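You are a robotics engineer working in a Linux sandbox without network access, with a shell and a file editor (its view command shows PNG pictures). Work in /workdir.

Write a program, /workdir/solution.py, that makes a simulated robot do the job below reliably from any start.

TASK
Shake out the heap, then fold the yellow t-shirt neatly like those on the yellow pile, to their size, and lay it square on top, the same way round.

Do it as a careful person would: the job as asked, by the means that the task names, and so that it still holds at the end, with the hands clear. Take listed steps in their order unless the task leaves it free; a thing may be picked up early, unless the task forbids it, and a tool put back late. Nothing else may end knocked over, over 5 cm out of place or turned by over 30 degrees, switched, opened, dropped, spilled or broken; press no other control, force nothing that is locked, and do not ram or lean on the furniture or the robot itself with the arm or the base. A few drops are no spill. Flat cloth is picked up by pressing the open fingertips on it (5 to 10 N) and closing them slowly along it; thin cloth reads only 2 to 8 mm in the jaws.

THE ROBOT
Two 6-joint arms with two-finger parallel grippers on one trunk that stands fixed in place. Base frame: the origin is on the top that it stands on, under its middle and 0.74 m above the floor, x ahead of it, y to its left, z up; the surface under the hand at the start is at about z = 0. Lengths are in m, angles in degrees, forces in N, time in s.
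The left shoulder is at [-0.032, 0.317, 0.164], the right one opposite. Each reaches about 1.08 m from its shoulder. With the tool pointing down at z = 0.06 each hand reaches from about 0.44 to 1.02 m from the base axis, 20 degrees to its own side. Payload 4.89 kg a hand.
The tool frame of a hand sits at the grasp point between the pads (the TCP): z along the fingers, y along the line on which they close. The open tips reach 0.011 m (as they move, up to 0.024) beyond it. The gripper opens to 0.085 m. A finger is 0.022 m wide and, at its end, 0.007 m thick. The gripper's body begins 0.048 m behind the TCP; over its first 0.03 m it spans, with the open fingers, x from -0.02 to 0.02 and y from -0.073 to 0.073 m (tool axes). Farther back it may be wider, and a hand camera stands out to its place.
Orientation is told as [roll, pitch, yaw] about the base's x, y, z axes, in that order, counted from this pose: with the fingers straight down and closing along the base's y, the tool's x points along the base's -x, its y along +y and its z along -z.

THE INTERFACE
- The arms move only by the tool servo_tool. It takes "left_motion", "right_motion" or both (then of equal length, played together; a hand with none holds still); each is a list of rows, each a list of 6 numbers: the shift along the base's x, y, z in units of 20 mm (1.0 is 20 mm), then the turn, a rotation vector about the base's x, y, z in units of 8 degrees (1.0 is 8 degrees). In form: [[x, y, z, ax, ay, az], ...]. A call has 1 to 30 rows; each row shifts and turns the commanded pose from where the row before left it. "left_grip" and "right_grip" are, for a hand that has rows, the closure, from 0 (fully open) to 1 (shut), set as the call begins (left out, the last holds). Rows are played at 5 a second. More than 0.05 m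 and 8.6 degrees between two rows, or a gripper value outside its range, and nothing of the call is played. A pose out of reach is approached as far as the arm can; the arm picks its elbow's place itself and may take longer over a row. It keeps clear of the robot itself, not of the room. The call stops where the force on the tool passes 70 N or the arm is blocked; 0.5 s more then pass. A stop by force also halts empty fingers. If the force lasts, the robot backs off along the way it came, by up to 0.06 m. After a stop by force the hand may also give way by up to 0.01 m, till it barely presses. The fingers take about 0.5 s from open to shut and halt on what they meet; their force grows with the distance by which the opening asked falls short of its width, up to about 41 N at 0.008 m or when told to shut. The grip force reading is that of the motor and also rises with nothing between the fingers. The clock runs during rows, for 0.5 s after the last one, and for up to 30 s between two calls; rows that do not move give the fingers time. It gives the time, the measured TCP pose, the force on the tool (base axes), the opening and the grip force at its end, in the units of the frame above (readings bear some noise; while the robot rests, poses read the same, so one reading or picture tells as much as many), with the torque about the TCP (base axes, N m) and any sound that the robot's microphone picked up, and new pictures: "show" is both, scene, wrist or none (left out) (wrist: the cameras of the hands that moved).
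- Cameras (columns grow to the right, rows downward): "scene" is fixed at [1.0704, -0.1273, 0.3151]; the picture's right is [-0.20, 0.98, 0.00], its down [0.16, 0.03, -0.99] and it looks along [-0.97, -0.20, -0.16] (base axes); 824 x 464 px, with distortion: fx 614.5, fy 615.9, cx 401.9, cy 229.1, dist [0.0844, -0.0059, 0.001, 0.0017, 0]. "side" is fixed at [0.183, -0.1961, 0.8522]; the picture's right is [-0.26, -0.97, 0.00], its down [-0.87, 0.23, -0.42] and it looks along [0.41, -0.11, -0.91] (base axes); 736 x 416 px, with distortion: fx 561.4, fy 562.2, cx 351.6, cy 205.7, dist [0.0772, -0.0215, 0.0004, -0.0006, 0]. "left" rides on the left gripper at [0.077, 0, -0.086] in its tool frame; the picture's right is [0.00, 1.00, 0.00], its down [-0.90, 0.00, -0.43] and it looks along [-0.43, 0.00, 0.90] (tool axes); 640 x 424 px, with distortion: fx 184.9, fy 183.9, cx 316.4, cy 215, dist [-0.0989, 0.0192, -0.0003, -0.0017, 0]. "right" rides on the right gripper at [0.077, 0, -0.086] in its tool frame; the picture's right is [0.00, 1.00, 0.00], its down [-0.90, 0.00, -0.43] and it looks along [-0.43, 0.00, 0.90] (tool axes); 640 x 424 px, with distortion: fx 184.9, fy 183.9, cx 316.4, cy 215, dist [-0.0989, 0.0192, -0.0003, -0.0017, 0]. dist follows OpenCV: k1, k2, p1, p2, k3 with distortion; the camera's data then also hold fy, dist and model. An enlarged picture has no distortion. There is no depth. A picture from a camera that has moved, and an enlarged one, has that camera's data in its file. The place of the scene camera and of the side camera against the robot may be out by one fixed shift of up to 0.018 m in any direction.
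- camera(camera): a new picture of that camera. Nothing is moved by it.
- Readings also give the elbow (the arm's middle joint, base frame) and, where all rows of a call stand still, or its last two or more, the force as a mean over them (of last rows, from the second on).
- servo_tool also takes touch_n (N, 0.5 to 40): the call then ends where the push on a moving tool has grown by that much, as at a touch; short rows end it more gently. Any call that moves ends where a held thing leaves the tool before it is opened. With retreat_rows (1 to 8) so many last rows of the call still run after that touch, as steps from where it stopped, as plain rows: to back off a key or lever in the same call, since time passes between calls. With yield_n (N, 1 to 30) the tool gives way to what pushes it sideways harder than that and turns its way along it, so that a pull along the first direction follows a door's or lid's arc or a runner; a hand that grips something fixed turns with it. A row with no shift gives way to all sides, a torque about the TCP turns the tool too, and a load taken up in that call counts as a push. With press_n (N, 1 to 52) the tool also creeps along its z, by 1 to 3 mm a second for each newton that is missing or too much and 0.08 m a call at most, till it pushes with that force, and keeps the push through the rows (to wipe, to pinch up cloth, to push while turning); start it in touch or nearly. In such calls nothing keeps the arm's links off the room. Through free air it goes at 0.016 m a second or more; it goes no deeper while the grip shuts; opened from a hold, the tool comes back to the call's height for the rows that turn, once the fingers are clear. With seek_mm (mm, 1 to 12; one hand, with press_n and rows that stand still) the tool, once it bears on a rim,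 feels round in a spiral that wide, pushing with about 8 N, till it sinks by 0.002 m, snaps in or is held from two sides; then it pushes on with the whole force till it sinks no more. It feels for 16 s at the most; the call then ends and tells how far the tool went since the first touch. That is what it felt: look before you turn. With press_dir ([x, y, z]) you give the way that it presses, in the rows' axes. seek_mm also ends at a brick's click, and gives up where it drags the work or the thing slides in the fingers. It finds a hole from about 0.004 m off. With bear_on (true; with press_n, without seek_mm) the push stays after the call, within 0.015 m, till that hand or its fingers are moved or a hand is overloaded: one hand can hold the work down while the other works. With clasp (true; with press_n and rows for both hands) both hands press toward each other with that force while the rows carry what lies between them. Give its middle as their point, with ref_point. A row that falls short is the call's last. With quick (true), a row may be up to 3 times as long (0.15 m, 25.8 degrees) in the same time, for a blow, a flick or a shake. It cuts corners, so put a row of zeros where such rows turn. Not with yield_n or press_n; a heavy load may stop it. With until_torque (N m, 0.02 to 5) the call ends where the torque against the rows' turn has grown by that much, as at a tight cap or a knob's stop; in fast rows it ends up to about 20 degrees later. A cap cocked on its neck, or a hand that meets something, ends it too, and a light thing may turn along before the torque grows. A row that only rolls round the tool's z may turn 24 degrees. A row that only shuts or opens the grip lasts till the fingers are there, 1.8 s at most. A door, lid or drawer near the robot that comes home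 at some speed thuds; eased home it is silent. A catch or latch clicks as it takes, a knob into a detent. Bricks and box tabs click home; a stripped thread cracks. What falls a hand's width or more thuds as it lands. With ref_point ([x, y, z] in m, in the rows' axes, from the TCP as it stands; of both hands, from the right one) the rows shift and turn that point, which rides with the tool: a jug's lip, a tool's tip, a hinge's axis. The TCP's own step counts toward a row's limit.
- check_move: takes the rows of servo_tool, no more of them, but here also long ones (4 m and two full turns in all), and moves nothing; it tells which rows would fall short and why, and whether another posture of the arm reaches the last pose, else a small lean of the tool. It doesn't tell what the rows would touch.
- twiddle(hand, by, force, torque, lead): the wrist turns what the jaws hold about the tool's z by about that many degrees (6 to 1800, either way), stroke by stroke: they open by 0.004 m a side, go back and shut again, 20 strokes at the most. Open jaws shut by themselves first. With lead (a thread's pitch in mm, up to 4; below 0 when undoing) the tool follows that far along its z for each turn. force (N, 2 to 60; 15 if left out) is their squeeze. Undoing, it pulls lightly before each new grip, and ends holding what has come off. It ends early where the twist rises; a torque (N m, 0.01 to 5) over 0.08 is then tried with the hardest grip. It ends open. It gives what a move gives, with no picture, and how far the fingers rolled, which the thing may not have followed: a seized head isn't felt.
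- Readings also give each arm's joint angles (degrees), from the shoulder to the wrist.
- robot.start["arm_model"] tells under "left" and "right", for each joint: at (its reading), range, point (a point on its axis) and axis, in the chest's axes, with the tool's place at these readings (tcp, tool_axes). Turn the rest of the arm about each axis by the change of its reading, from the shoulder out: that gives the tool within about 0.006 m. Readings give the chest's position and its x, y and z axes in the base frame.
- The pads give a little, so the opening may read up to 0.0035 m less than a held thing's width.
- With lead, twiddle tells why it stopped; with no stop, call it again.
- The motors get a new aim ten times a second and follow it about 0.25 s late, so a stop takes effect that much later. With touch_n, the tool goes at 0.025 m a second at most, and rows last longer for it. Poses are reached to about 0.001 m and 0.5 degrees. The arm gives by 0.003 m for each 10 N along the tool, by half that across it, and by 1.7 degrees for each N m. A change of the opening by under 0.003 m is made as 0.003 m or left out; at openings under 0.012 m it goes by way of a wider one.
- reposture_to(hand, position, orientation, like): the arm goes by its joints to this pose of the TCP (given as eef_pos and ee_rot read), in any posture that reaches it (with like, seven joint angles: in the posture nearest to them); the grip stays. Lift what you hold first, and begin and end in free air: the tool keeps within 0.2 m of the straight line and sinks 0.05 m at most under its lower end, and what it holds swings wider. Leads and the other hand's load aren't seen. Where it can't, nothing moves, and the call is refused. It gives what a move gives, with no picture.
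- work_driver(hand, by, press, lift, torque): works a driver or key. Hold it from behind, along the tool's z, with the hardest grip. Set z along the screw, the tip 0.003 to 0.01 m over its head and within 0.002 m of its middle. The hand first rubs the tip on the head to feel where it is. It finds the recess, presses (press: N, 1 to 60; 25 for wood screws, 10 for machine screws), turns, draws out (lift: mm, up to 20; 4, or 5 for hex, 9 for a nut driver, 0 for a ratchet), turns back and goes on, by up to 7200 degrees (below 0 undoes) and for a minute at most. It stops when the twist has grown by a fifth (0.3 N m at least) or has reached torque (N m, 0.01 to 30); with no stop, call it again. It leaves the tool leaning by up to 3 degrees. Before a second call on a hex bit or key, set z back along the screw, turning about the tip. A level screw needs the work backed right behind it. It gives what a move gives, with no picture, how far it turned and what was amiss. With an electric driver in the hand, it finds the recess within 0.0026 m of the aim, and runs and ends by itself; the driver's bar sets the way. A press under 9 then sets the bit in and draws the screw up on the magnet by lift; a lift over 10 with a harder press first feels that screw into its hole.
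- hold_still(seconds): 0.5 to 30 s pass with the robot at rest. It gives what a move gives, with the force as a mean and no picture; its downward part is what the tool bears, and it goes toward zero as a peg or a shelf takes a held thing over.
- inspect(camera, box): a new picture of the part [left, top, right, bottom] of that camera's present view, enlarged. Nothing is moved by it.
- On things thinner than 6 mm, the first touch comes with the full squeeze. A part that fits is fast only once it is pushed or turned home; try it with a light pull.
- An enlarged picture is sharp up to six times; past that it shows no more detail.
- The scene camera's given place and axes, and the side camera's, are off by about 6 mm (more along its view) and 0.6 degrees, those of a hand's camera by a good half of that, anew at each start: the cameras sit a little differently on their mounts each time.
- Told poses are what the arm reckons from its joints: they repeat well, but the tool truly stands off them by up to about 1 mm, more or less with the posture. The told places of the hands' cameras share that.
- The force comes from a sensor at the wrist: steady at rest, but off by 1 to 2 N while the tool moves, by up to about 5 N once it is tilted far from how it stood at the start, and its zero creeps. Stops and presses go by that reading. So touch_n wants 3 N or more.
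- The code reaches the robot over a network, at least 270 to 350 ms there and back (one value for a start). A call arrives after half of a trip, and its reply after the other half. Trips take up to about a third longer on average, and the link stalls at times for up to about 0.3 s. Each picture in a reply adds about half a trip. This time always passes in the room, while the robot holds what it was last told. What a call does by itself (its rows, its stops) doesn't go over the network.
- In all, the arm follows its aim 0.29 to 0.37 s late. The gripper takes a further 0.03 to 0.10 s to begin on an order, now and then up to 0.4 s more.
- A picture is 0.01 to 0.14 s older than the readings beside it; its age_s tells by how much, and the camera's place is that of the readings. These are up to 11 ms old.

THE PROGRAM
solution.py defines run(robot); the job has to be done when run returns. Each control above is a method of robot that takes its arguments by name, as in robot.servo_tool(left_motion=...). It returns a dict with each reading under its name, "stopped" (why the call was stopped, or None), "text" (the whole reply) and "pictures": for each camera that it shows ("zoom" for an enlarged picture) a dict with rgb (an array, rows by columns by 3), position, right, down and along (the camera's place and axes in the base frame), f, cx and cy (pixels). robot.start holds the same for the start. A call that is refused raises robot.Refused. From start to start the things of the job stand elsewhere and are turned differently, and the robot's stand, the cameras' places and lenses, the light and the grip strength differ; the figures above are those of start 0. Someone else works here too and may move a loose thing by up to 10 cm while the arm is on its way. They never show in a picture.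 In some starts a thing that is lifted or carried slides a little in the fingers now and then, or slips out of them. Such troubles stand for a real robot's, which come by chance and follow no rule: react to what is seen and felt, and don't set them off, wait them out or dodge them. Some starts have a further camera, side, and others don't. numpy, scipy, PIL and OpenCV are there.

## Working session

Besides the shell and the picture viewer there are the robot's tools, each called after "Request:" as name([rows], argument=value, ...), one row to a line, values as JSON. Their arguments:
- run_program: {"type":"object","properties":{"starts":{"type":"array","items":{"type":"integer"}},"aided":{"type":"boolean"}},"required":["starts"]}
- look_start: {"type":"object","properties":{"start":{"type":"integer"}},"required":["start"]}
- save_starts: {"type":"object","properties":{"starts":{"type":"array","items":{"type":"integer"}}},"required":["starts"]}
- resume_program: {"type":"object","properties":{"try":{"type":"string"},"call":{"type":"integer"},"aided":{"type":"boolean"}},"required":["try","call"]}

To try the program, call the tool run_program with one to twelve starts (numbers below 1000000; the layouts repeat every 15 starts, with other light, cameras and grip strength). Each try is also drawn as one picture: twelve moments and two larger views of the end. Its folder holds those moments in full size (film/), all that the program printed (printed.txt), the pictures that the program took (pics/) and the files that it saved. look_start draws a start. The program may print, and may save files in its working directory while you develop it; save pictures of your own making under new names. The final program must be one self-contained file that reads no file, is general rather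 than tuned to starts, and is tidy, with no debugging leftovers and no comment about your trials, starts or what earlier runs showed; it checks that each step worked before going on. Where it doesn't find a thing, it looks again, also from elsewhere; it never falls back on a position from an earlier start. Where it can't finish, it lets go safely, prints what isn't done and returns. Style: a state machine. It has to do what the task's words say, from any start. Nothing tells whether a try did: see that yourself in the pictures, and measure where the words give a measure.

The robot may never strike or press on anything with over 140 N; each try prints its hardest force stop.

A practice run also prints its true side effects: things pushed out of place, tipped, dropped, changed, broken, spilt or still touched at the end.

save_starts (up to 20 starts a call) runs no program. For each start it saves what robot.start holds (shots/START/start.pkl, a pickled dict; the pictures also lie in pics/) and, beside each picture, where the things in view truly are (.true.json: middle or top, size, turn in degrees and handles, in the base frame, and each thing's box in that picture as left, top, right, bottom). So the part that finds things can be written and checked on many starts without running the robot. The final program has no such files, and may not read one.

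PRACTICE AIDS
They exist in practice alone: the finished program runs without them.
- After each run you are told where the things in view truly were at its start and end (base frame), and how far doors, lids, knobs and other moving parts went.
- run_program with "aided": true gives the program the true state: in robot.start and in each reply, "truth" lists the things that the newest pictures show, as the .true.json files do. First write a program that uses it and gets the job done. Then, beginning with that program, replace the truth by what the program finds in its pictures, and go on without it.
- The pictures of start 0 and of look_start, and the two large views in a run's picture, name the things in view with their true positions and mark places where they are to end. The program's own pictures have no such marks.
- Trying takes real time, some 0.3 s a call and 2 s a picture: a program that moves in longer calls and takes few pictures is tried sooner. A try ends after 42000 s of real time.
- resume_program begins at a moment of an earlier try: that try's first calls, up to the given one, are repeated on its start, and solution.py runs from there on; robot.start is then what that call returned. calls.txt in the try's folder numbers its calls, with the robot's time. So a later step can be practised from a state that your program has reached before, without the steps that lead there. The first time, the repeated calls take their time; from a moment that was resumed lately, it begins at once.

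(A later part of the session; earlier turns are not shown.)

```bash
cd /workdir; cat prog/d_see.py
```

```text
# ---------------------------------------------------------------- seeing

FLOOR = -0.74


def project(picture, points):
    """Pixels of points in a picture; far outside for what lies behind the camera."""
    d = points - np.asarray(picture['position'])
    z = d @ np.asarray(picture['along'])
    seen = z > 1e-3
    x, y = (d @ np.asarray(picture[axis]) / np.maximum(z, 1e-3) for axis in ('right', 'down'))
    if picture.get('dist') is not None:
        k1, k2, p1, p2, k3 = picture['dist']
        r = x * x + y * y
        seen &= r < 9
        s = 1 + k1 * r + k2 * r ** 2 + k3 * r ** 3
        x, y = (x * s + 2 * p1 * x * y + p2 * (r + 2 * x * x),
                y * s + p1 * (r + 2 * y * y) + 2 * p2 * x * y)
    pixels = np.stack([picture['f'] * x + picture['cx'],
                       picture.get('fy', picture['f']) * y + picture['cy']], -1)
    return np.where(seen[..., None], pixels, -1e4).astype(np.float32)


class View:
    """A hand camera's picture, redrawn as a map of the level plane at height z."""

    def __init__(self, picture, middle, z, half=0.42, cell=0.002):
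        self.picture, self.z, self.cell = picture, z, cell
        self.corner = np.asarray(middle, float) + half
        n = int(2 * half / cell)
        self.xy = self.place(np.stack(np.meshgrid(np.arange(n), np.arange(n)), -1))
        pixels = project(picture, np.dstack([self.xy, np.full((n, n), z)]))
        rows, columns = picture['rgb'].shape[:2]
        rows = min(rows, picture['cy'] + 0.2 * picture['f'])  # the fingers begin there
        self.seen = ((pixels > 1) & (pixels < [columns - 2, rows - 2])).all(-1)
        rgb = cv2.remap(picture['rgb'], pixels, None, cv2.INTER_LINEAR)
        self.rgb = cv2.GaussianBlur(rgb, (0, 0), 0.6).astype(np.float32)
        bright = self.rgb[..., :2].max(-1)
        self.cloth = (bright - self.rgb[..., 2] > 0.48 * bright) & (bright > 30) & self.seen

    def place(self, pixel):
        return self.corner - np.asarray(pixel, float)[..., ::-1] * self.cell

    def pixel(self, xy):
        return ((self.corner - np.asarray(xy, float)) / self.cell)[..., ::-1]

    def read(self, layer, xy):
        column, row = np.moveaxis(self.pixel(xy), -1, 0)
        return ndimage.map_coordinates(layer, [row, column], order=1, mode='nearest')

    def hidden_by(self, pile):
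        """The part of the map that the pile covers."""
        eye, foot = np.asarray(self.picture['position']), pile.corners(0.008)
        top = eye[:2] + (foot - eye[:2]) * (eye[2] - self.z) / (eye[2] - pile.height)
        hull = cv2.convexHull(np.int32(self.pixel(np.r_[foot, top])))
        return cv2.fillPoly(np.zeros(self.seen.shape, np.uint8), [hull], 1) > 0

    def pieces(self, mask):
        mask = cv2.morphologyEx(mask.astype(np.uint8), cv2.MORPH_OPEN, np.ones((3, 3)))
        contours = cv2.findContours(mask, cv2.RETR_EXTERNAL, cv2.CHAIN_APPROX_NONE)[0]
        return [c for c in contours if cv2.contourArea(c) * self.cell ** 2 > 0.006]

    def cloth_near(self, xy, without=None):
        """The piece of cloth nearest to a point, leaving out a pile; None if there is none."""
        pieces = self.pieces(self.cloth & ~self.hidden_by(without) if without else self.cloth)
        point = tuple(self.pixel(xy).tolist())
        if not pieces:
            return None
        return Cloth(self, max(pieces, key=lambda c: cv2.pointPolygonTest(c, point, True)))


class Part:
    """A stretch of the shirt's outline, given by its right half, and the seam that runs along it."""

    def __init__(self, half, inward, seam=None):
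        corners = np.array([(-u, v) for u, v in half[::-1]] + half)
        points, normals = [], []
        for a, b in zip(corners, corners[1:]):
            count = round(norm(b - a) / 0.008)
            points += [a + (b - a) * (i + 0.5) / count for i in range(count)]
            normals += [perp(unit(b - a)) * inward] * count
        self.points, self.normals, self.seam = np.array(points), np.array(normals), seam


def arc(half_width, v, bow):
    u = np.linspace(-half_width, half_width, 30)
    return np.c_[u, v - bow * u * u]


LENGTH = 0.43       # of the flat shirt, from the collar's tips to the hem
PRINT_AREA = 0.0024  # of the green picture on its chest
COLLAR_LINE = [(0.025, 0.011), (0.053, 0), (0.06, 0.013)]
COLLAR = Part(COLLAR_LINE + [(0.08, 0.021)], 1, arc(0.05, 0.031, 4.2))
NECK = Part(COLLAR_LINE + [(0.138, 0.044)], 1, COLLAR.seam)
HEM = Part([(0.154, 0), (0.155, -0.06)], -1, arc(0.13, -0.018, 0))

Fit = namedtuple('Fit', 'misfit frame')


class Cloth:
    """One piece of cloth in a view."""

    def __init__(self, view, contour):
        self.view = view
        self.mask = cv2.drawContours(np.zeros(view.seen.shape, np.uint8), [contour], 0, 1, -1) > 0
        self.points = view.xy[self.mask]
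        self.outline = view.place(contour[:, 0])
        self.middle = self.points.mean(0)
        self.whole = bool(ndimage.binary_erosion(view.seen, iterations=2)[self.mask].all())
        inside, outside = (ndimage.distance_transform_edt(m) for m in (self.mask, ~self.mask))
        depth = np.where(self.mask, inside - 0.5, 0.5 - outside)
        self.depth = cv2.GaussianBlur(depth, (0, 0), 1) * view.cell
        hue = view.rgb[..., 1] / (view.rgb[..., 0] + 1)
        self.print = view.xy[(hue > 1.35 * np.median(hue[self.mask])) & (self.depth > 0.003)]
        self.print_shown = len(self.print) * view.cell ** 2 / PRINT_AREA
        shade = np.log(view.rgb[..., :2].sum(-1) + 10)
        self.seams = cv2.GaussianBlur(shade, (0, 0), 3) - cv2.GaussianBlur(shade, (0, 0), 0.7)

    def within(self, xy):
        """How far points lie within the outline."""
        return self.view.read(self.depth, xy)

    def inward(self, xy, reach=0.004):
        slope = np.stack([self.within(xy + d) - self.within(xy - d) for d in np.eye(2) * reach], -1)
        return slope / np.maximum(norm(slope, axis=-1, keepdims=True), 1e-9)

    def rim(self, start, d):
        """How far the cloth reaches from a point along d."""
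        t = np.arange(0, 0.5, 0.001)
        return t[self.within(start + t[:, None] * d) > 0].max(initial=0)

    def sides(self, frame, v):
        """How far the cloth reaches to either side of the frame's axis, by the sign of u."""
        return {s: self.rim(frame(0, v), s * frame.u) for s in (1, -1)}

    def reach(self, frame, side, first, last):
        """Where the outline reaches farthest to one side between two values of v: its v and u."""
        u, v = frame.of(self.outline).T
        k = np.argmax(np.where((first < v) & (v < last), side * u - 0.3 * abs(v - first - 0.05), -1))
        return v[k], side * u[k]

    def length(self, frame):
        """How far the cloth reaches along the frame's axis."""
        return np.mean([self.rim(frame(u, 0), frame.v) for u in (-0.04, 0, 0.04)])

    def midline(self, frame, first, last):
        """The frame, moved and turned to lie midway between the sides from one v to another."""
        v = np.linspace(first, last, 8)
        sides = [self.sides(frame, x) for x in v]
        slope, u = np.polyfit(v, [(s[1] - s[-1]) / 2 for s in sides], 1)
        return Frame(frame(u, 0), frame.v + slope * frame.u)

    def ends(self, bias):
        """Points of the outline that stick out most, one for each direction; bias favours one."""
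        spokes = self.outline - self.middle
        worth = norm(spokes, axis=1) + spokes @ bias
        while worth.max() > 0:
            point = self.outline[worth.argmax()]
            yield point
            worth[norm(self.outline - point, axis=1) < 0.08] = 0

    def tip(self, point):
        """Where to pinch a corner of the outline, and the way into the cloth from there."""
        d = unit(self.points[norm(self.points - point, axis=1) < 0.035].mean(0) - point)
        return point + 0.016 * d, d

    def seam(self, frame, line):
        """How clearly a seam shows along a line."""
        return max(self.view.read(self.seams, frame(line[:, 0], line[:, 1] + shift)).mean()
                   for shift in np.linspace(-0.008, 0.008, 9))

    def settle(self, part, frame):
        """Slides a part of the outline from a frame onto the cloth's rim."""
        origin, axes = frame.o, np.array([frame.u, frame.v])
        for _ in range(12):
            xy = part.points @ axes + origin
            middle, error, slope = xy.mean(0), self.within(xy), self.inward(xy)
            weight = 1 / np.sqrt(1 + (error / 0.005) ** 2)
            rates = np.c_[slope, (perp((xy - middle).T).T * slope).sum(1)] * weight[:, None]
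            move = np.linalg.solve(rates.T @ rates + np.diag([1e-2, 1e-2, 1e-4]),
                                   -rates.T @ (error * weight))
            turn = spin(math.degrees(move[2]))[:2, :2].T
            origin, axes = (origin - middle) @ turn + middle + move[:2], axes @ turn
        xy = part.points @ axes + origin
        askew = 1 - (self.inward(xy) * (part.normals @ axes)).sum(1)
        misfit = np.minimum(abs(self.within(xy)), 0.02).mean() + 0.01 * askew.mean()
        return Fit(misfit, Frame(origin, axes[1]))

    def find(self, part):
        """The place along the whole rim where a part of the outline and its seam fit best."""
        rim = self.outline[::3]
        normal = self.inward(rim, 0.012)
        fits = []
        for k in np.array([1, 3, 5]) * len(part.points) // 6:
            angle = np.arctan2(normal[:, 1], normal[:, 0]) - math.radians(heading(part.normals[k]))
            axes = Rotation.from_rotvec(np.outer(-angle, UP)).as_matrix()[:, :2, :2]
            origin = rim - part.points[k] @ axes
            xy, inward = part.points @ axes + origin[:, None], part.normals @ axes
            error = sum(np.minimum(abs(self.within(xy + d * inward) - d), 0.02).mean(1)
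                        for d in (0.008, -0.008))
            fits += [self.settle(part, Frame(origin[i], axes[i, 1])) for i in np.argsort(error)[:3]]
        fits = [Fit(misfit + 0.004 * np.clip(1 - self.seam(frame, part.seam) / 0.025, 0, 1), frame)
                for misfit, frame in fits]
        return min(fits, key=lambda fit: fit.misfit)

    def collar_near(self, frame):
        """The frame, moved to where the collar has got to; None if it doesn't show there."""
        fit = min((self.settle(COLLAR, Frame(frame(u, v), frame.v))
                   for u in (-0.03, -0.015, 0, 0.015, 0.03) for v in (0, 0.02)),
                  key=lambda fit: fit.misfit)
        log('   collar', fit.misfit, frame.of(fit.frame.o), swing(frame.v, fit.frame.v))
        if fit.misfit < 0.004 and abs(swing(frame.v, fit.frame.v)) < 20:
            return Frame(fit.frame.o, frame.v)
        return None

    def box(self):
        """The smallest rectangle round the cloth: its middle, long direction, length and width."""
        middle, size, angle = cv2.minAreaRect(self.outline.astype(np.float32))
        return np.array(middle), way(angle + 90 * (size[1] > size[0])), max(size), min(size)

    def squareness(self):
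        _, _, length, width = self.box()
        return len(self.points) * self.view.cell ** 2 / (length * width)


def overview(pictures, z):
    return [View(picture, (0.2, 0), z, 1.2, 0.008) for picture in pictures]


def table_outline(pictures):
    """The outward normals and distances of the table's four edges; it is told by its tint."""
    tints = []
    for view in overview(pictures, 0):
        red, green, blue = np.moveaxis(view.rgb, -1, 0)
        total = red + green + blue + 1
        plain = view.seen & (total > 120) & (blue > 0.7 * np.maximum(red, green))
        tint = np.where(plain, (2 * green - red - blue) / total, np.nan)
        tints.append(tint - np.nanmedian(tint[norm(view.xy - (0.3, 0), axis=-1) < 0.22]))
    known = np.isfinite(tints).any(0)
    xy = view.xy[known]
    vote = np.clip(np.nanmedian(np.array(tints)[:, known], 0) / 0.02 + 1, -1, 1)
    marks = np.arange(-1.6, 1.6, 0.004)

    def rectangle(angle):
        normals = np.array([way(angle + 90 * k) for k in range(4)])
        far, limits = xy @ normals.T, normals @ (0.3, 0) + 0.15
        for k in list(range(4)) * 3:
            band = np.delete(far < limits, k, 1).all(1)
            sums = np.histogram(far[band, k], marks, weights=vote[band])[0].cumsum()
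            limits[k] = marks[1 + sums.argmax()]
        return sums.max(), angle, normals, limits

    best = max(map(rectangle, range(0, 90, 3)), key=lambda found: found[0])
    return max(map(rectangle, best[1] + np.linspace(-2, 2, 9)), key=lambda found: found[0])[2:]


def floor_behind(pictures, normals, limits):
    """For each edge of the table, whether two pictures show the same floor pattern behind it."""
    patterns, bands = [], []
    for picture in pictures:
        view, eye = View(picture, (0.3, 0), FLOOR, 2.4, 0.015), np.asarray(picture['position'])
        shade = np.log(view.rgb.sum(-1) + 30)
        patterns.append(np.clip(cv2.GaussianBlur(shade, (0, 0), 1) - cv2.GaussianBlur(shade, (0, 0), 3),
                                -0.02, 0.02))
        beyond = (eye[:2] + (view.xy - eye[:2]) * eye[2] / (eye[2] - FLOOR)) @ normals.T - limits
        alone = ndimage.binary_erosion(view.seen, iterations=5) & ((beyond > 0).sum(-1) == 1)
        bands.append(alone[..., None] & (beyond > 0.04) & (beyond < 0.45))
    floor = [False] * 4
    for k, (i, j) in itertools.product(range(4), itertools.combinations(range(len(pictures)), 2)):
        both = bands[i][..., k] & bands[j][..., k]
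        if both.sum() > 300:
            log('   floor', k, i, j, np.corrcoef(patterns[i][both], patterns[j][both])[0, 1])
            floor[k] |= np.corrcoef(patterns[i][both], patterns[j][both])[0, 1] > 0.3
    return floor


def find_edges(pictures, poses):
    """The table's edges; each is a wall unless the floor shows behind it or the robot is over it."""
    normals, limits = table_outline(pictures)
    robot = np.concatenate([MAST[0]] + [posture(hand, p[None], axes[None])[1][0]
                                        for hand, (p, axes) in poses.items()])
    free = ((robot[:, :2] @ normals.T).max(0) > limits) | floor_behind(pictures, normals, limits)
    return [Edge(*edge) for edge in zip(normals, limits, ~free)]


def find_cloths(pictures, room):
    """The pieces of cloth on the table, the squarest first."""
    views = overview(pictures, 0.03)
    votes = sum(view.cloth * 1.0 - 0.4 * view.seen for view in views)
    mask = (votes > 0) & (room.on_table(views[0].xy) > -0.05)
    return sorted((Cloth(views[0], piece) for piece in views[0].pieces(mask)),
                  key=lambda cloth: -cloth.squareness())


def print_height(pictures, near):
    """The height of the chest print near a point, from where the rays to it meet, or None."""
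    cloths = [View(picture, near, 0.04, 0.2).cloth_near(near) for picture in pictures]
    across, eyes = [], []
    for cloth in cloths:
        if cloth and 0.7 < cloth.print_shown < 1.4:
            eyes.append(np.asarray(cloth.view.picture['position']))
            ray = unit(at(cloth.print.mean(0), cloth.view.z) - eyes[-1])
            across.append(np.eye(3) - np.outer(ray, ray))
    if not across or np.linalg.eigvalsh(sum(across))[0] < 0.02:
        return None
    return np.linalg.solve(sum(across), sum(a @ eye for a, eye in zip(across, eyes)))[2]


def read_pile(cloth):
    """The top shirt of a pile, or None if the cloth is not a folded shirt with its print up."""
    if not cloth or not cloth.whole or cloth.squareness() < 0.85 or cloth.print_shown < 0.6:
        return None
    middle, down, length, width = cloth.box()
    down = down * np.sign((cloth.print.mean(0) - middle) @ down)
    frame = Frame(middle - down * length / 2, down)
    return Pile(frame, width, length, cloth.view.z, frame.of(cloth.print.mean(0))[1])


def lies_flat(cloth, frame, hem, neck):
    """Whether hem and shoulders both show, squarely and at the shirt's full length."""
    u, v = neck.frame.of(hem.frame.o)
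    width = min(sum(cloth.sides(frame, x).values()) for x in (0.25, 0.32, 0.39))
    log('see', hem.misfit, neck.misfit, u, v, width, cloth.print_shown, heading(hem.frame.v), heading(neck.frame.v))
    return (hem.misfit < 0.0045 and neck.misfit < 0.005 and abs(u) < 0.03
            and v > LENGTH - 0.02 and width > 0.275)


def side_marks(cloth, frame, side, width):
    """Where sleeve and hem of one side still have to be folded in: v, u and the u of the fold."""
    sleeve, out = cloth.reach(frame, side, 0.06, 0.2)
    sleeve += 0.012 * (out > 0.21)
    marks = []
    for v, inset, loss in ((sleeve, 0.014, 0.011 if out > 0.2 else 0.005),
                           (cloth.length(frame) - 0.02, 0.012, 0.008)):
        sides = cloth.sides(frame, v)
        if sides[side] > width / 2 + 0.03:
            if sides[-side] < width / 2 + 0.03:
                crease = np.clip(width - sides[-side], width / 2 - 0.012, width / 2 + 0.012)
            else:
                crease = width / 2 + 0.01 * (v > 0.3)  # the first fold draws the hem along
            marks.append((v, sides[side] - inset, crease + loss))
    return marks


def is_packet(cloth, frame, pile):
    """Whether the shirt is folded square, to the size of those on the pile."""
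    length = cloth.length(frame)
    widths = [sum(cloth.sides(frame, v).values()) for v in np.linspace(0.05, length - 0.03, 5)]
    log('   packet', length, np.array(widths), cloth.squareness())
    return (abs(length - pile.length) < 0.025 and cloth.squareness() > 0.8
            and max(abs(width - pile.width) for width in widths) < 0.03)


def left_behind(pictures, frame):
    """Whether cloth still lies where the shoulders were lifted from."""
    v = np.linspace(0.03, 0.055, 5)
    for side, picture in itertools.product((1, -1), pictures):
        view = View(picture, frame.o, 0.004, 0.15)
        patch = np.concatenate([frame(side * u, v) for u in (0.045, 0.06, 0.075)])
        log('   left behind', side, view.read(view.cloth * 1.0, patch).mean(), view.read(view.seen * 1.0, patch).mean())
        if view.read(view.cloth * 1.0, patch).mean() > 0.6:
            return True
    return False


def tops_pile(cloth, pile):
    """Whether a shirt lies square on the pile, print up and collar the same way."""
    if not cloth or cloth.print_shown < 0.6:
        return False
    uv = pile.frame.of(cloth.outline)
    edges = np.r_[uv.min(0), uv.max(0)] - [-pile.width / 2, 0, pile.width / 2, pile.length]
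    u, v = pile.frame.of(cloth.print.mean(0))
    log('   check', edges, u, v, pile.print_at, cloth.squareness(), cloth.print_shown)
    return (abs(edges).max() < 0.024 and abs(u) < 0.02 and abs(v - pile.print_at) < 0.03
            and cloth.squareness() > 0.82)
```

```bash
cd /workdir; cat prog/e_plans.py prog/z_dev.py; cat tools/build.py
```

```text
# ---------------------------------------------------------------- plans
# A plan is made from stops: where the fingertips are to be, and how the tools are turned there.

Stop = namedtuple('Stop', 'leg points z turn step care', defaults=(np.eye(3), 0.049, 0))
# Where to pinch a part of the shirt, how much then hangs, and how well the part has to show.
Hold = namedtuple('Hold', 'u v drop misfit')

BY_HEM = Hold(0.141, -0.016, 0.41, 0.005)
BY_SHOULDERS = Hold(0.127, 0.054, 0.375, 0.0055)
SILHOUETTE = np.array([(side * u, v) for side in (1, -1) for u, v in [
    (0.053, 0), (0.095, 0.025), (0.138, 0.045), (0.2, 0.08), (0.25, 0.115), (0.2, 0.2), (0.16, 0.32),
    (0.16, LENGTH)]])


def first_of(plans):
    return next(filter(None, plans), None)


def plans_for(room, closing, stops, cost=0.0):
    """Every way for the hands to pinch the first stop's points and take them along the others."""
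    for hands in itertools.permutations(HANDS, len(closing)):
        if any(unit(stop.points[0] - stop.points[-1])[1] * SIDE[hands[0]] < -0.6 for stop in stops):
            continue
        for signs in itertools.product((1, -1), repeat=len(hands)):
            grips = [jaws(sign * d) for sign, d in zip(signs, closing)]
            path = [{'leg': stop.leg, 'step': stop.step, 'care': stop.care,
                     **{hand: pose(xy, z, stop.turn @ axes) for hand, xy, z, axes
                        in zip(hands, stop.points, np.broadcast_to(stop.z, 2), grips)}}
                    for stop in stops]
            yield Plan(cost + 0.001 * sum(norm(axes - DOWN) for axes in grips), room.parked(path), hands)


def plan_shake(room, point, closing, z, site):
    """One hand lifts the cloth by a point, and lays it down as a line across the site."""
    turn = spin((swing(closing, site.u) + 90) % 180 - 90)
    start, end = site(-0.26, 0.22), site(0.2, 0.22)
    high = max(0.2, 0.53 - room.pile.beside(point))
    return room.choose(plans_for(room, [closing], [
        Stop('pinch', [point], z), Stop('lift', [point], high), Stop('lift', [start], 0.53, turn),
        Stop('lay', [start], 0.45, turn), Stop('lay', [end], 0.01, turn)]))


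def plan_hang(room, points, closing, drop, end, d, across, slack=0.02):
    """Both hands lift the cloth, turn it until the first point lies towards across, and draw it
    along d onto the table."""
    span, middle = points[0] - points[1], np.mean(points, 0)
    angle = swing(span, across)

    def stop(name, xy, z, part=1.0):
        turn = spin(angle * part)
        half = turn[:2, :2] @ unit(span) * (norm(span) - slack) / 2
        return Stop(name, [xy + half, xy - half], z, turn)

    top, start = end - d * drop / 2, end - d * (drop + 0.03)
    return room.choose(plans_for(room, closing, [
        Stop('pinch', points, 0.003), stop('lift', middle, 0.1, 0),
        stop('lift', (middle + top) / 2, drop * 0.7, 0.5), stop('lift', top, drop + 0.04),
        stop('lay', start, drop + 0.03), stop('lay', start, drop),
        stop('lay', end - 0.03 * d, 0.025), stop('lay', end, 0.008)]))


def plan_flatten(room, hold, frame, face_up, site):
    """Hangs the shirt from its hem or its shoulders, and lays it face down on the site."""
    side = -1 if face_up else 1
    points = [frame(side * hold.u, hold.v), frame(-side * hold.u, hold.v)]
    end, d = (site(0, LENGTH - 0.022), site.v) if hold is BY_HEM else (site(0, hold.v), -site.v)
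    return plan_hang(room, points, [frame.u] * 2, hold.drop, end, d, site.u)


def folds_for(room, points, goals, z, tilt, land, cost=0.0):
    """Plans that take points over to their goals in an arc, the tools leaning into it."""
    points, goals = np.array(points), np.array(goals)
    d, radius = unit(goals[0] - points[0]), norm(goals - points, axis=1) / 2
    arc = [(0, z, 0), (0.1, z + 0.012 + 0.35 * radius, 0), (0.5, land + 0.008 + 0.8 * radius, 0.3),
           (0.875, land + 0.01 + 0.3 * radius, 0.8), (1, land, 1)]
    return plans_for(room, [d] * len(points), [
        Stop('fold' if t else 'pinch', points + t * (goals - points), height, lean(d, tilt * part), 0.03)
        for t, height, part in arc], cost)


def plan_side(room, frame, side, marks):
    """Folds one side in; a mark gives v, the u that is pinched and the u that the fold passes."""
    return room.choose(folds_for(
        room, [frame(side * u, v) for v, u, _ in marks],
        [frame(side * (2 * crease - u), v) for v, u, crease in marks], 0.003, 35, 0.012))


def plan_half(room, frame, length, sides):
    """Lays the hem of the folded strip over its shoulders, pinching as near the hem as there is room."""
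    u, plans = np.array([sides[1] - 0.022, 0.022 - sides[-1]]), []
    for inset in (0, 0.008, 0.016, 0.024, 0.032):
        v = length - 0.013 - inset
        plans += folds_for(room, frame(u, v), frame(u - u.mean(), 2 * room.pile.length + 0.085 - v),
                           0.006, 25, 0.02, inset / 2)
    return room.choose(plans)


def plan_stack(room, frame, length, sides, scoop):
    """Lifts the folded shirt by its shoulders, draws it, turned over, onto the pile and smooths it.

    The tools lean outwards by scoop for the pinch, so that one finger gets under all the layers.
    Where an arm's base is close to the pile, that side is pinched farther in and the hands swerve.
    """
    pile, v = room.pile, 0.05
    d, angle = -pile.frame.v, swing(frame.v, -pile.frame.v)
    drop, top = length - v - 0.035, pile.height + 0.008
    shoulders = (pile.length - length) / 2 + v + 0.006
    away = -np.sign(pile.frame.of(min(BASES.values(), key=pile.beside))[0])

    def plan(inset, swerve):
        u = np.array([side * (sides[side] - 0.02 - inset * (side == away)) for side in (1, -1)])

        def taken(name, ahead, z, tilt=0.0, step=0.03):
            return Stop(name, frame(u, v + ahead), z, lean(frame.v, tilt), step)

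        def laid(name, back, z, tilt, step=0.03, care=0, aside=0.0):
            return Stop(name, pile.frame(away * aside - u, shoulders + back), top + z,
                        lean(d, tilt) @ spin(angle), step, care)

        first = max(swerve - 0.02, 0) / 2
        return room.choose(plans_for(room, [frame.v] * 2, [
            taken('pinch', 0, 0.002, -scoop), taken('raise', 0.01, 0.045, step=0.02),
            taken('raise', 0.11, 0.09), taken('carry', drop, drop + 0.055),
            taken('carry', drop, top + drop + 0.08, step=0.049),
            laid('carry', drop + 0.035, drop + 0.06, 15, 0.03, 0, first),
            laid('lay', drop + 0.035, drop, 15, 0.015, 2, first),
            laid('lay', drop - 0.02, drop - 0.045, 15, 0.025, 1, swerve),
            laid('lay', 0.05, 0.05, 30, 0.025, 1, swerve / 2),
            laid('lay', 0, 0.025, 45, 0.012, 3),
            laid('leave', -0.06, 0.022, 45, 0.015), laid('leave', -0.06, 0.07, 45),
            laid('smooth', 0.015, 0.07, 30), laid('smooth', 0.015, 0.016, 30, 0.015),
            laid('smooth', -0.012, 0.016, 30, 0.006), laid('smooth', -0.012, 0.07, 30)],
            inset / 2 + swerve / 4), 1)

    plans = filter(None, itertools.starmap(plan, ((0, 0), (0, 0.015), (0.02, 0.02), (0.022, 0.04))))
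    return min(plans, key=lambda found: found.cost, default=None)


def sites_at(room, angle):
    """Places where the flat shirt, hem towards an angle, lies clear of all else, with their cost."""
    middles = np.mgrid[0.1:0.8:0.01, -0.6:0.6:0.01].reshape(2, -1).T
    origins = middles - way(angle) * LENGTH / 2
    xy = origins[:, None] + Frame((0, 0), way(angle))(*SILHOUETTE.T)
    posts = np.min([norm(xy - post, axis=-1) for post in [(0, 0), *BASES.values()]], 0)
    spare = np.min([3 * (room.on_table(xy) - np.where(SILHOUETTE[:, 1] < LENGTH, 0.025, 0.065)),
                    (room.pile.beside(xy) - 0.025) / 2, posts - 0.1], (0, 2))
    costs = 0.1 * norm(middles - (0.5, 0), axis=1) + 0.3 * np.maximum(0.03 - spare, 0)
    costs[spare < 0] = np.inf
    for _ in range(3):
        best = costs.argmin()
        if np.isfinite(costs[best]):
            yield costs[best], Frame(origins[best], way(angle))
        costs[norm(middles - middles[best], axis=1) < 0.07] = np.inf


def rehearse(room, site):
    """The cost of flattening, folding and stacking from a site; infinite where there is no room."""
    pile, total = room.pile, 0.0
    half = pile.width / 2
    marks = [(0.125, 0.22, half), (LENGTH - 0.02, 0.14, half)]
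    for make in (lambda: plan_half(room, site, LENGTH, {1: half, -1: half}),
                 lambda: plan_side(room, site, 1, marks),
                 lambda: plan_side(room, site, -1, marks),
                 lambda: plan_flatten(room, BY_HEM, Frame(site(0, LENGTH - 0.05), site.v), False, site),
                 lambda: plan_stack(room, site, pile.length + 0.025, {1: half, -1: half}, 10)):
        plan = make()
        log('  rehearse', plan and round(plan.cost, 4))
        if not plan:
            return math.inf
        total += plan.cost
    return total


def choose_site(room):
    """Where to fold: the collar is to point the other way from the pile's, as stacking flips it."""
    wanted = heading(-room.pile.frame.v)
    sites = sorted(((cost + 0.0002 * abs(turn), site) for turn in range(-90, 91, 10)
                    for cost, site in sites_at(room, wanted + turn)), key=lambda found: found[0])
    rated = []
    for cost, site in sites[:24]:
        log('site', round(cost, 4), site.o.round(3), round(heading(site.v)))
        cost += rehearse(room, site)
        if cost < math.inf:
            rated.append((cost, site))
        if len(rated) == 2:
            break
    if not rated:
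        raise Trouble('no room to fold the shirt')
    return min(rated, key=lambda found: found[0])[1]


LOG = open('log.txt', 'w')
CALLS = [0]


def log(*a):
    print(*[np.round(x, 4).tolist() if isinstance(x, (np.ndarray, np.floating, float)) else x for x in a], file=LOG, flush=True)


def log_call(L):
    CALLS[0] += 1
    if L is None:
        return log(f'#{CALLS[0]} inspect')
    f = lambda h: f"{h[0]}={np.round(L[h+'_eef_pos'],3).tolist()} {np.round(L[h+'_ee_rot']).astype(int).tolist()} w={L[h+'_grip_width']} F={np.round(L[h+'_force']).astype(int).tolist()}"
    log(f"#{CALLS[0]} t={L['clock']} {(L.get('stopped') or '')[:90]} {f('left')} {f('right')}".replace(', ', ','))
    if 'reach' in L['text'] or 'short' in L['text']:
        log('   TEXT', L['text'][:400])
    if L['clock'] > LIMIT:
        raise TimeUp


class TimeUp(BaseException):
    pass


class Spy:
    def __init__(self, robot):
        self.robot = robot

    def __getattr__(self, name):
        return getattr(self.robot, name)

    def inspect(self, **k):
        return self.told(self.robot.inspect(**k))

    def servo_tool(self, **k):
        return self.told(self.robot.servo_tool(**k))

    def told(self, o):
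        for t in o.get('truth') or []:
            if 'shirt' in t['name'] and (t['name'].startswith('yellow') or t['centre'][2] > 0.02):
                log('   TRUTH', str({k: v for k, v in t.items() if k not in ('box', 'boxes')}).replace(', ', ',')[:600])
        return o


def run(robot):
    try:
        Job(Spy(robot)).run()
    except TimeUp:
        print('time cap')


LIMIT = 290
import sys,re
dev='dev' in sys.argv
parts=[open(f'/workdir/prog/{n}.py').read().rstrip('\n') for n in ('a_geo','b_room','c_arms','d_see','e_plans','f_job') if __import__('os').path.exists(f'/workdir/prog/{n}.py')]
s='\n\n\n'.join(parts)+'\n'
if dev: s+=open('/workdir/prog/z_dev.py').read()+(open('/workdir/prog/z_exp.py').read() if 'exp' in sys.argv else '')
else: s=''.join(l for l in s.splitlines(True) if not re.match(r'\s*log(_call)?\(',l))
open(sys.argv[sys.argv.index('-o')+1] if '-o' in sys.argv else '/workdir/solution.py','w').write(s)
```

```bash
cd /workdir; cat /tmp/s4.py; echo ------; cat /tmp/s3.py; echo ------; cat /tmp/k1.py; echo -----; cat /tmp/d2.py; ls runs | tr '\n' ' '; grep -h "edges\|floor" runs/021_*/log.txt | head -120
```

```text
import sys,glob,re,time,os,pickle;sys.path.insert(0,'tools')
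from geo import loadpic
exec(open('/tmp/sol.py').read())
rooms=pickle.load(open('/tmp/rooms.pkl','rb'))
def floor_agreement(pictures,edges):
    views=[View(p,(0.3,0),-0.74,2.4,0.015) for p in pictures]; maps=[]; cross=[]
    for v in views:
        s=np.log(v.rgb.sum(-1)+30); maps.append(np.clip(cv2.GaussianBlur(s,(0,0),1)-cv2.GaussianBlur(s,(0,0),3),-0.02,0.02))
        eye=np.asarray(v.picture['position']); xy=eye[:2]+(v.xy-eye[:2])*eye[2]/(eye[2]+0.74)
        far=np.stack([xy@n-d for n,d,_ in edges],-1)
        ok=ndimage.binary_erosion(v.seen,iterations=5)
        cross.append([ok&(far[...,k]>0.04)&(far[...,k]<0.45)&(np.delete(far,k,-1).max(-1)<0) for k in range(4)])
    out=[]
    for k in range(4):
        r=[]
        for i,j in itertools.combinations(range(len(views)),2):
            m=cross[i][k]&cross[j][k]
            if m.sum()>300: r.append(round(float(np.corrcoef(maps[i][m],maps[j][m])[0,1]),2))
        out.append(r)
    return out
for d in sorted(glob.glob('runs/01[67]_*')):
    n=int(d.split('start')[1])
    fs=[f for f in sorted(glob.glob(f'{d}/pics/*.png')) if 'zoom' not in f and not f.split('/')[-1].startswith('000')][:4]
    print(n,n%15,floor_agreement([loadpic(f) for f in fs],rooms[n][0]))
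------
import sys,glob,re,time,os,pickle;sys.path.insert(0,'tools')
from geo import loadpic
os.system('python tools/build.py dev -o /tmp/sol.py'); exec(open('/tmp/sol.py').read())
def log(*a): out.append(a)
rooms={}
for d in sorted(glob.glob('runs/01[67]_*')):
    out=[]; t=time.time(); n=int(d.split('start')[1])
    fs=[f for f in sorted(glob.glob(f'{d}/pics/*.png')) if 'zoom' not in f and not f.split('/')[-1].startswith('000')][:4]
    pics=[loadpic(f) for f in fs]; room=Room(); room.edges=find_table(pics,{h:(np.array([0.42,0.26*SIDE[h],0.42]),DOWN) for h in HANDS})
    cl=find_cloths(pics,room)
    print(n,n%15,' | '.join(f"{heading(a[1]):.0f} {a[2]} {a[3] if a[3] is False or a[3] is np.False_ else a[3][1]} {int(a[4])} {'W' if e.wall else '-'}" for a,e in zip(out,room.edges)),[c.middle.round(2).tolist() for c in cl])
    rooms[n]=([tuple(e) for e in room.edges],[c.middle for c in cl])
pickle.dump(rooms,open('/tmp/rooms.pkl','wb'))
------
import sys,glob,re,time,os,pickle;sys.path.insert(0,'tools')
os.system('python tools/build.py dev -o /tmp/sol.py'); exec(open('/tmp/sol.py').read())
def log(*a): print('  ',*[np.round(x, 4).tolist() if isinstance(x, (np.ndarray, np.floating, float)) else x for x in a],end='' if a[0].strip()=='rehearse' or a[0]=='site' else '\n') if a[0]!='site' else print('\n   site',*a[1:],end='')
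rooms=pickle.load(open('/tmp/rooms.pkl','rb'))
PILES={0:(.188,.1,132),1:(.154,-.226,-109),2:(.12,-.236,-96),3:(.135,-.177,-88),4:(.158,-.193,-91),5:(.121,-.191,-97),6:(.145,-.188,-76),7:(.009,-.172,-103),8:(.138,-.187,-87),9:(.131,-.193,-93),10:(.152,-.183,-97),11:(.143,-.185,-84),12:(.125,-.189,-92),13:(.146,-.188,-106),14:(.137,-.176,-91)}
def room_of(n):
    r=Room(); r.edges=[Edge(*e) for e in rooms[n+15][0]]
    if n==5: r.edges[1]=r.edges[1]._replace(wall=False)
    x,y,a=PILES[n]; v=-way(a+90); r.pile=Pile(Frame(np.array([x,y])-v*0.11,v),0.182,0.22,0.038,0.145); return r
if __name__=='__main__':
  for n in map(int,sys.argv[1:]):
    t=time.time(); print('\nlayout',n,end='')
    try: s=choose_site(room_of(n)); print('\n  ->',s.o.round(3),round(heading(s.v)),f'{time.time()-t:.1f}s')
    except Trouble as e: print(e,f'{time.time()-t:.1f}s')
-----
import sys,glob,os,time; sys.path.insert(0,'/workdir/tools'); os.chdir('/tmp')
from dry import *
from geo import loadpic
os.system('python /workdir/tools/build.py dev -o /tmp/sol.py'); sys.path.insert(0,'/tmp')
import sol as S
R='/workdir/runs/'
class D(Dry):
    class Refused(Exception): pass
    def inspect(s,**k):
        o=s.o(); o['pictures']={'zoom':loadpic(s.pics.pop(0))}; return o
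    def servo_tool(s,**k):
        o=Dry.servo_tool(s,**k)
        if k.get('show'): o['pictures']={h:loadpic(s.wrist.pop(0)) for h in ('left','right')}
        return o
z=lambda r:sorted(glob.glob(R+f'{r}/pics/*_zoom.png'))
w=lambda r:[f for f in sorted(glob.glob(R+f'{r}/pics/*.png')) if f[-8:] in('left.png','ight.png') and '/000' not in f]
a=z('015_start9'); p=z('016_start24')[0]
r=D([0.3867,0.0498,0.3216],[0.3525,-0.4365,0.3694],[[]]); r.pics=[p]+a[:-1]+[p,a[-1]]; r.wrist=w('016_start24')[:4]+w('015_start9'); r.start=r.o()
t=time.time()
try: S.run(r)
finally: print(time.time()-t,r.t)
003_start9 004_start9 005_start10 005_start11 005_start12 005_start9 006_start10 006_start11 006_start12 006_start13 006_start5 006_start9 007_start1 007_start10 007_start11 007_start12 007_start13 007_start14 007_start3 007_start4 007_start5 007_start7 007_start8 007_start9 008_start14 009_start14 010_start14 011_start14 012_start14 013_start14 014_start14 015_start10 015_start11 015_start12 015_start13 015_start14 015_start3 015_start4 015_start9 016_start15 016_start16 016_start17 016_start18 016_start19 016_start20 016_start21 016_start22 016_start23 016_start24 016_start25 016_start26 017_start27 017_start28 017_start29 017_start30 017_start32 017_start37 017_start45 017_start47 017_start52 017_start60 017_start67 017_start75 018_start11 019_start9 020_start14 021_start150 021_start151 021_start152 021_start153 021_start154 021_start155 021_start156 021_start157 021_start159 021_start161 021_start163 021_start164 022_start155 023_start155    floor 0 0 1 0.427
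   floor 1 0 1 0.2644
   floor 1 0 2 0.5484
   floor 1 0 3 -0.2468
   floor 1 2 3 -0.0786
   floor 2 2 3 0.1017
edges [(0, 0.744, False), (90, 0.488, False), (180, 0.04, False), (-90, 1.0, True)]
   floor 0 0 1 0.4031
   floor 1 0 1 0.3135
   floor 1 0 2 0.5028
   floor 1 0 3 -0.0269
   floor 1 2 3 -0.069
   floor 2 2 3 0.1668
edges [(0, 0.744, False), (90, 0.488, False), (180, 0.04, False), (-90, 1.0, True)]
   floor 0 0 1 0.1219
   floor 1 0 1 0.1969
   floor 1 0 2 0.2171
   floor 1 2 3 0.1304
   floor 2 2 3 0.0053
edges [(0, 0.736, True), (90, 0.544, True), (180, 0.048, False), (-90, 0.944, True)]
   floor 0 0 1 0.1822
   floor 1 0 1 0.1616
   floor 1 0 2 0.5064
   floor 1 2 3 0.2493
   floor 2 2 3 0.095
edges [(0, 0.736, True), (90, 0.536, False), (-180, 0.04, False), (-89, 0.944, True)]
   floor 0 0 1 0.205
   floor 1 0 1 0.1548
   floor 1 0 2 0.465
   floor 1 2 3 0.1471
   floor 2 2 3 0.1017
edges [(0, 0.744, True), (90, 0.544, False), (-180, 0.048, False), (-89, 0.952, True)]
   floor 0 0 1 0.3507
   floor 1 0 1 0.1683
   floor 1 0 2 0.4749
   floor 1 2 3 0.109
   floor 2 2 3 0.0903
edges [(0, 0.744, False), (90, 0.544, False), (180, 0.04, False), (-90, 0.936, True)]
   floor 0 0 1 0.2348
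   floor 1 0 1 -0.0957
   floor 1 0 2 0.305
   floor 1 2 3 0.1221
   floor 2 2 3 0.0127
edges [(0, 0.632, True), (90, 0.544, False), (180, 0.152, False), (-90, 0.928, True)]
   floor 0 0 1 0.0432
   floor 1 0 1 0.3114
   floor 1 0 2 0.4535
   floor 1 2 3 0.0653
   floor 2 2 3 0.04
edges [(0, 0.74, True), (90, 0.544, False), (-180, 0.052, False), (-89, 0.952, True)]
   floor 0 0 1 0.2921
   floor 1 0 1 0.069
   floor 1 0 2 0.4415
   floor 1 2 3 0.1546
   floor 2 2 3 0.1138
edges [(0, 0.744, True), (90, 0.54, False), (-180, 0.044, False), (-89, 0.96, True)]
   floor 0 0 1 0.1972
   floor 1 0 1 0.1676
   floor 1 0 2 0.3678
   floor 1 2 3 -0.0851
   floor 2 2 3 0.0509
edges [(0, 0.744, True), (90, 0.544, False), (180, 0.04, False), (-90, 0.944, True)]
   floor 0 0 1 -0.1033
   floor 1 0 1 0.0746
   floor 1 0 2 0.4243
   floor 1 2 3 -0.1374
   floor 2 2 3 0.0958
edges [(1, 0.752, True), (91, 0.536, False), (-179, 0.0, False), (-89, 0.952, True)]
```

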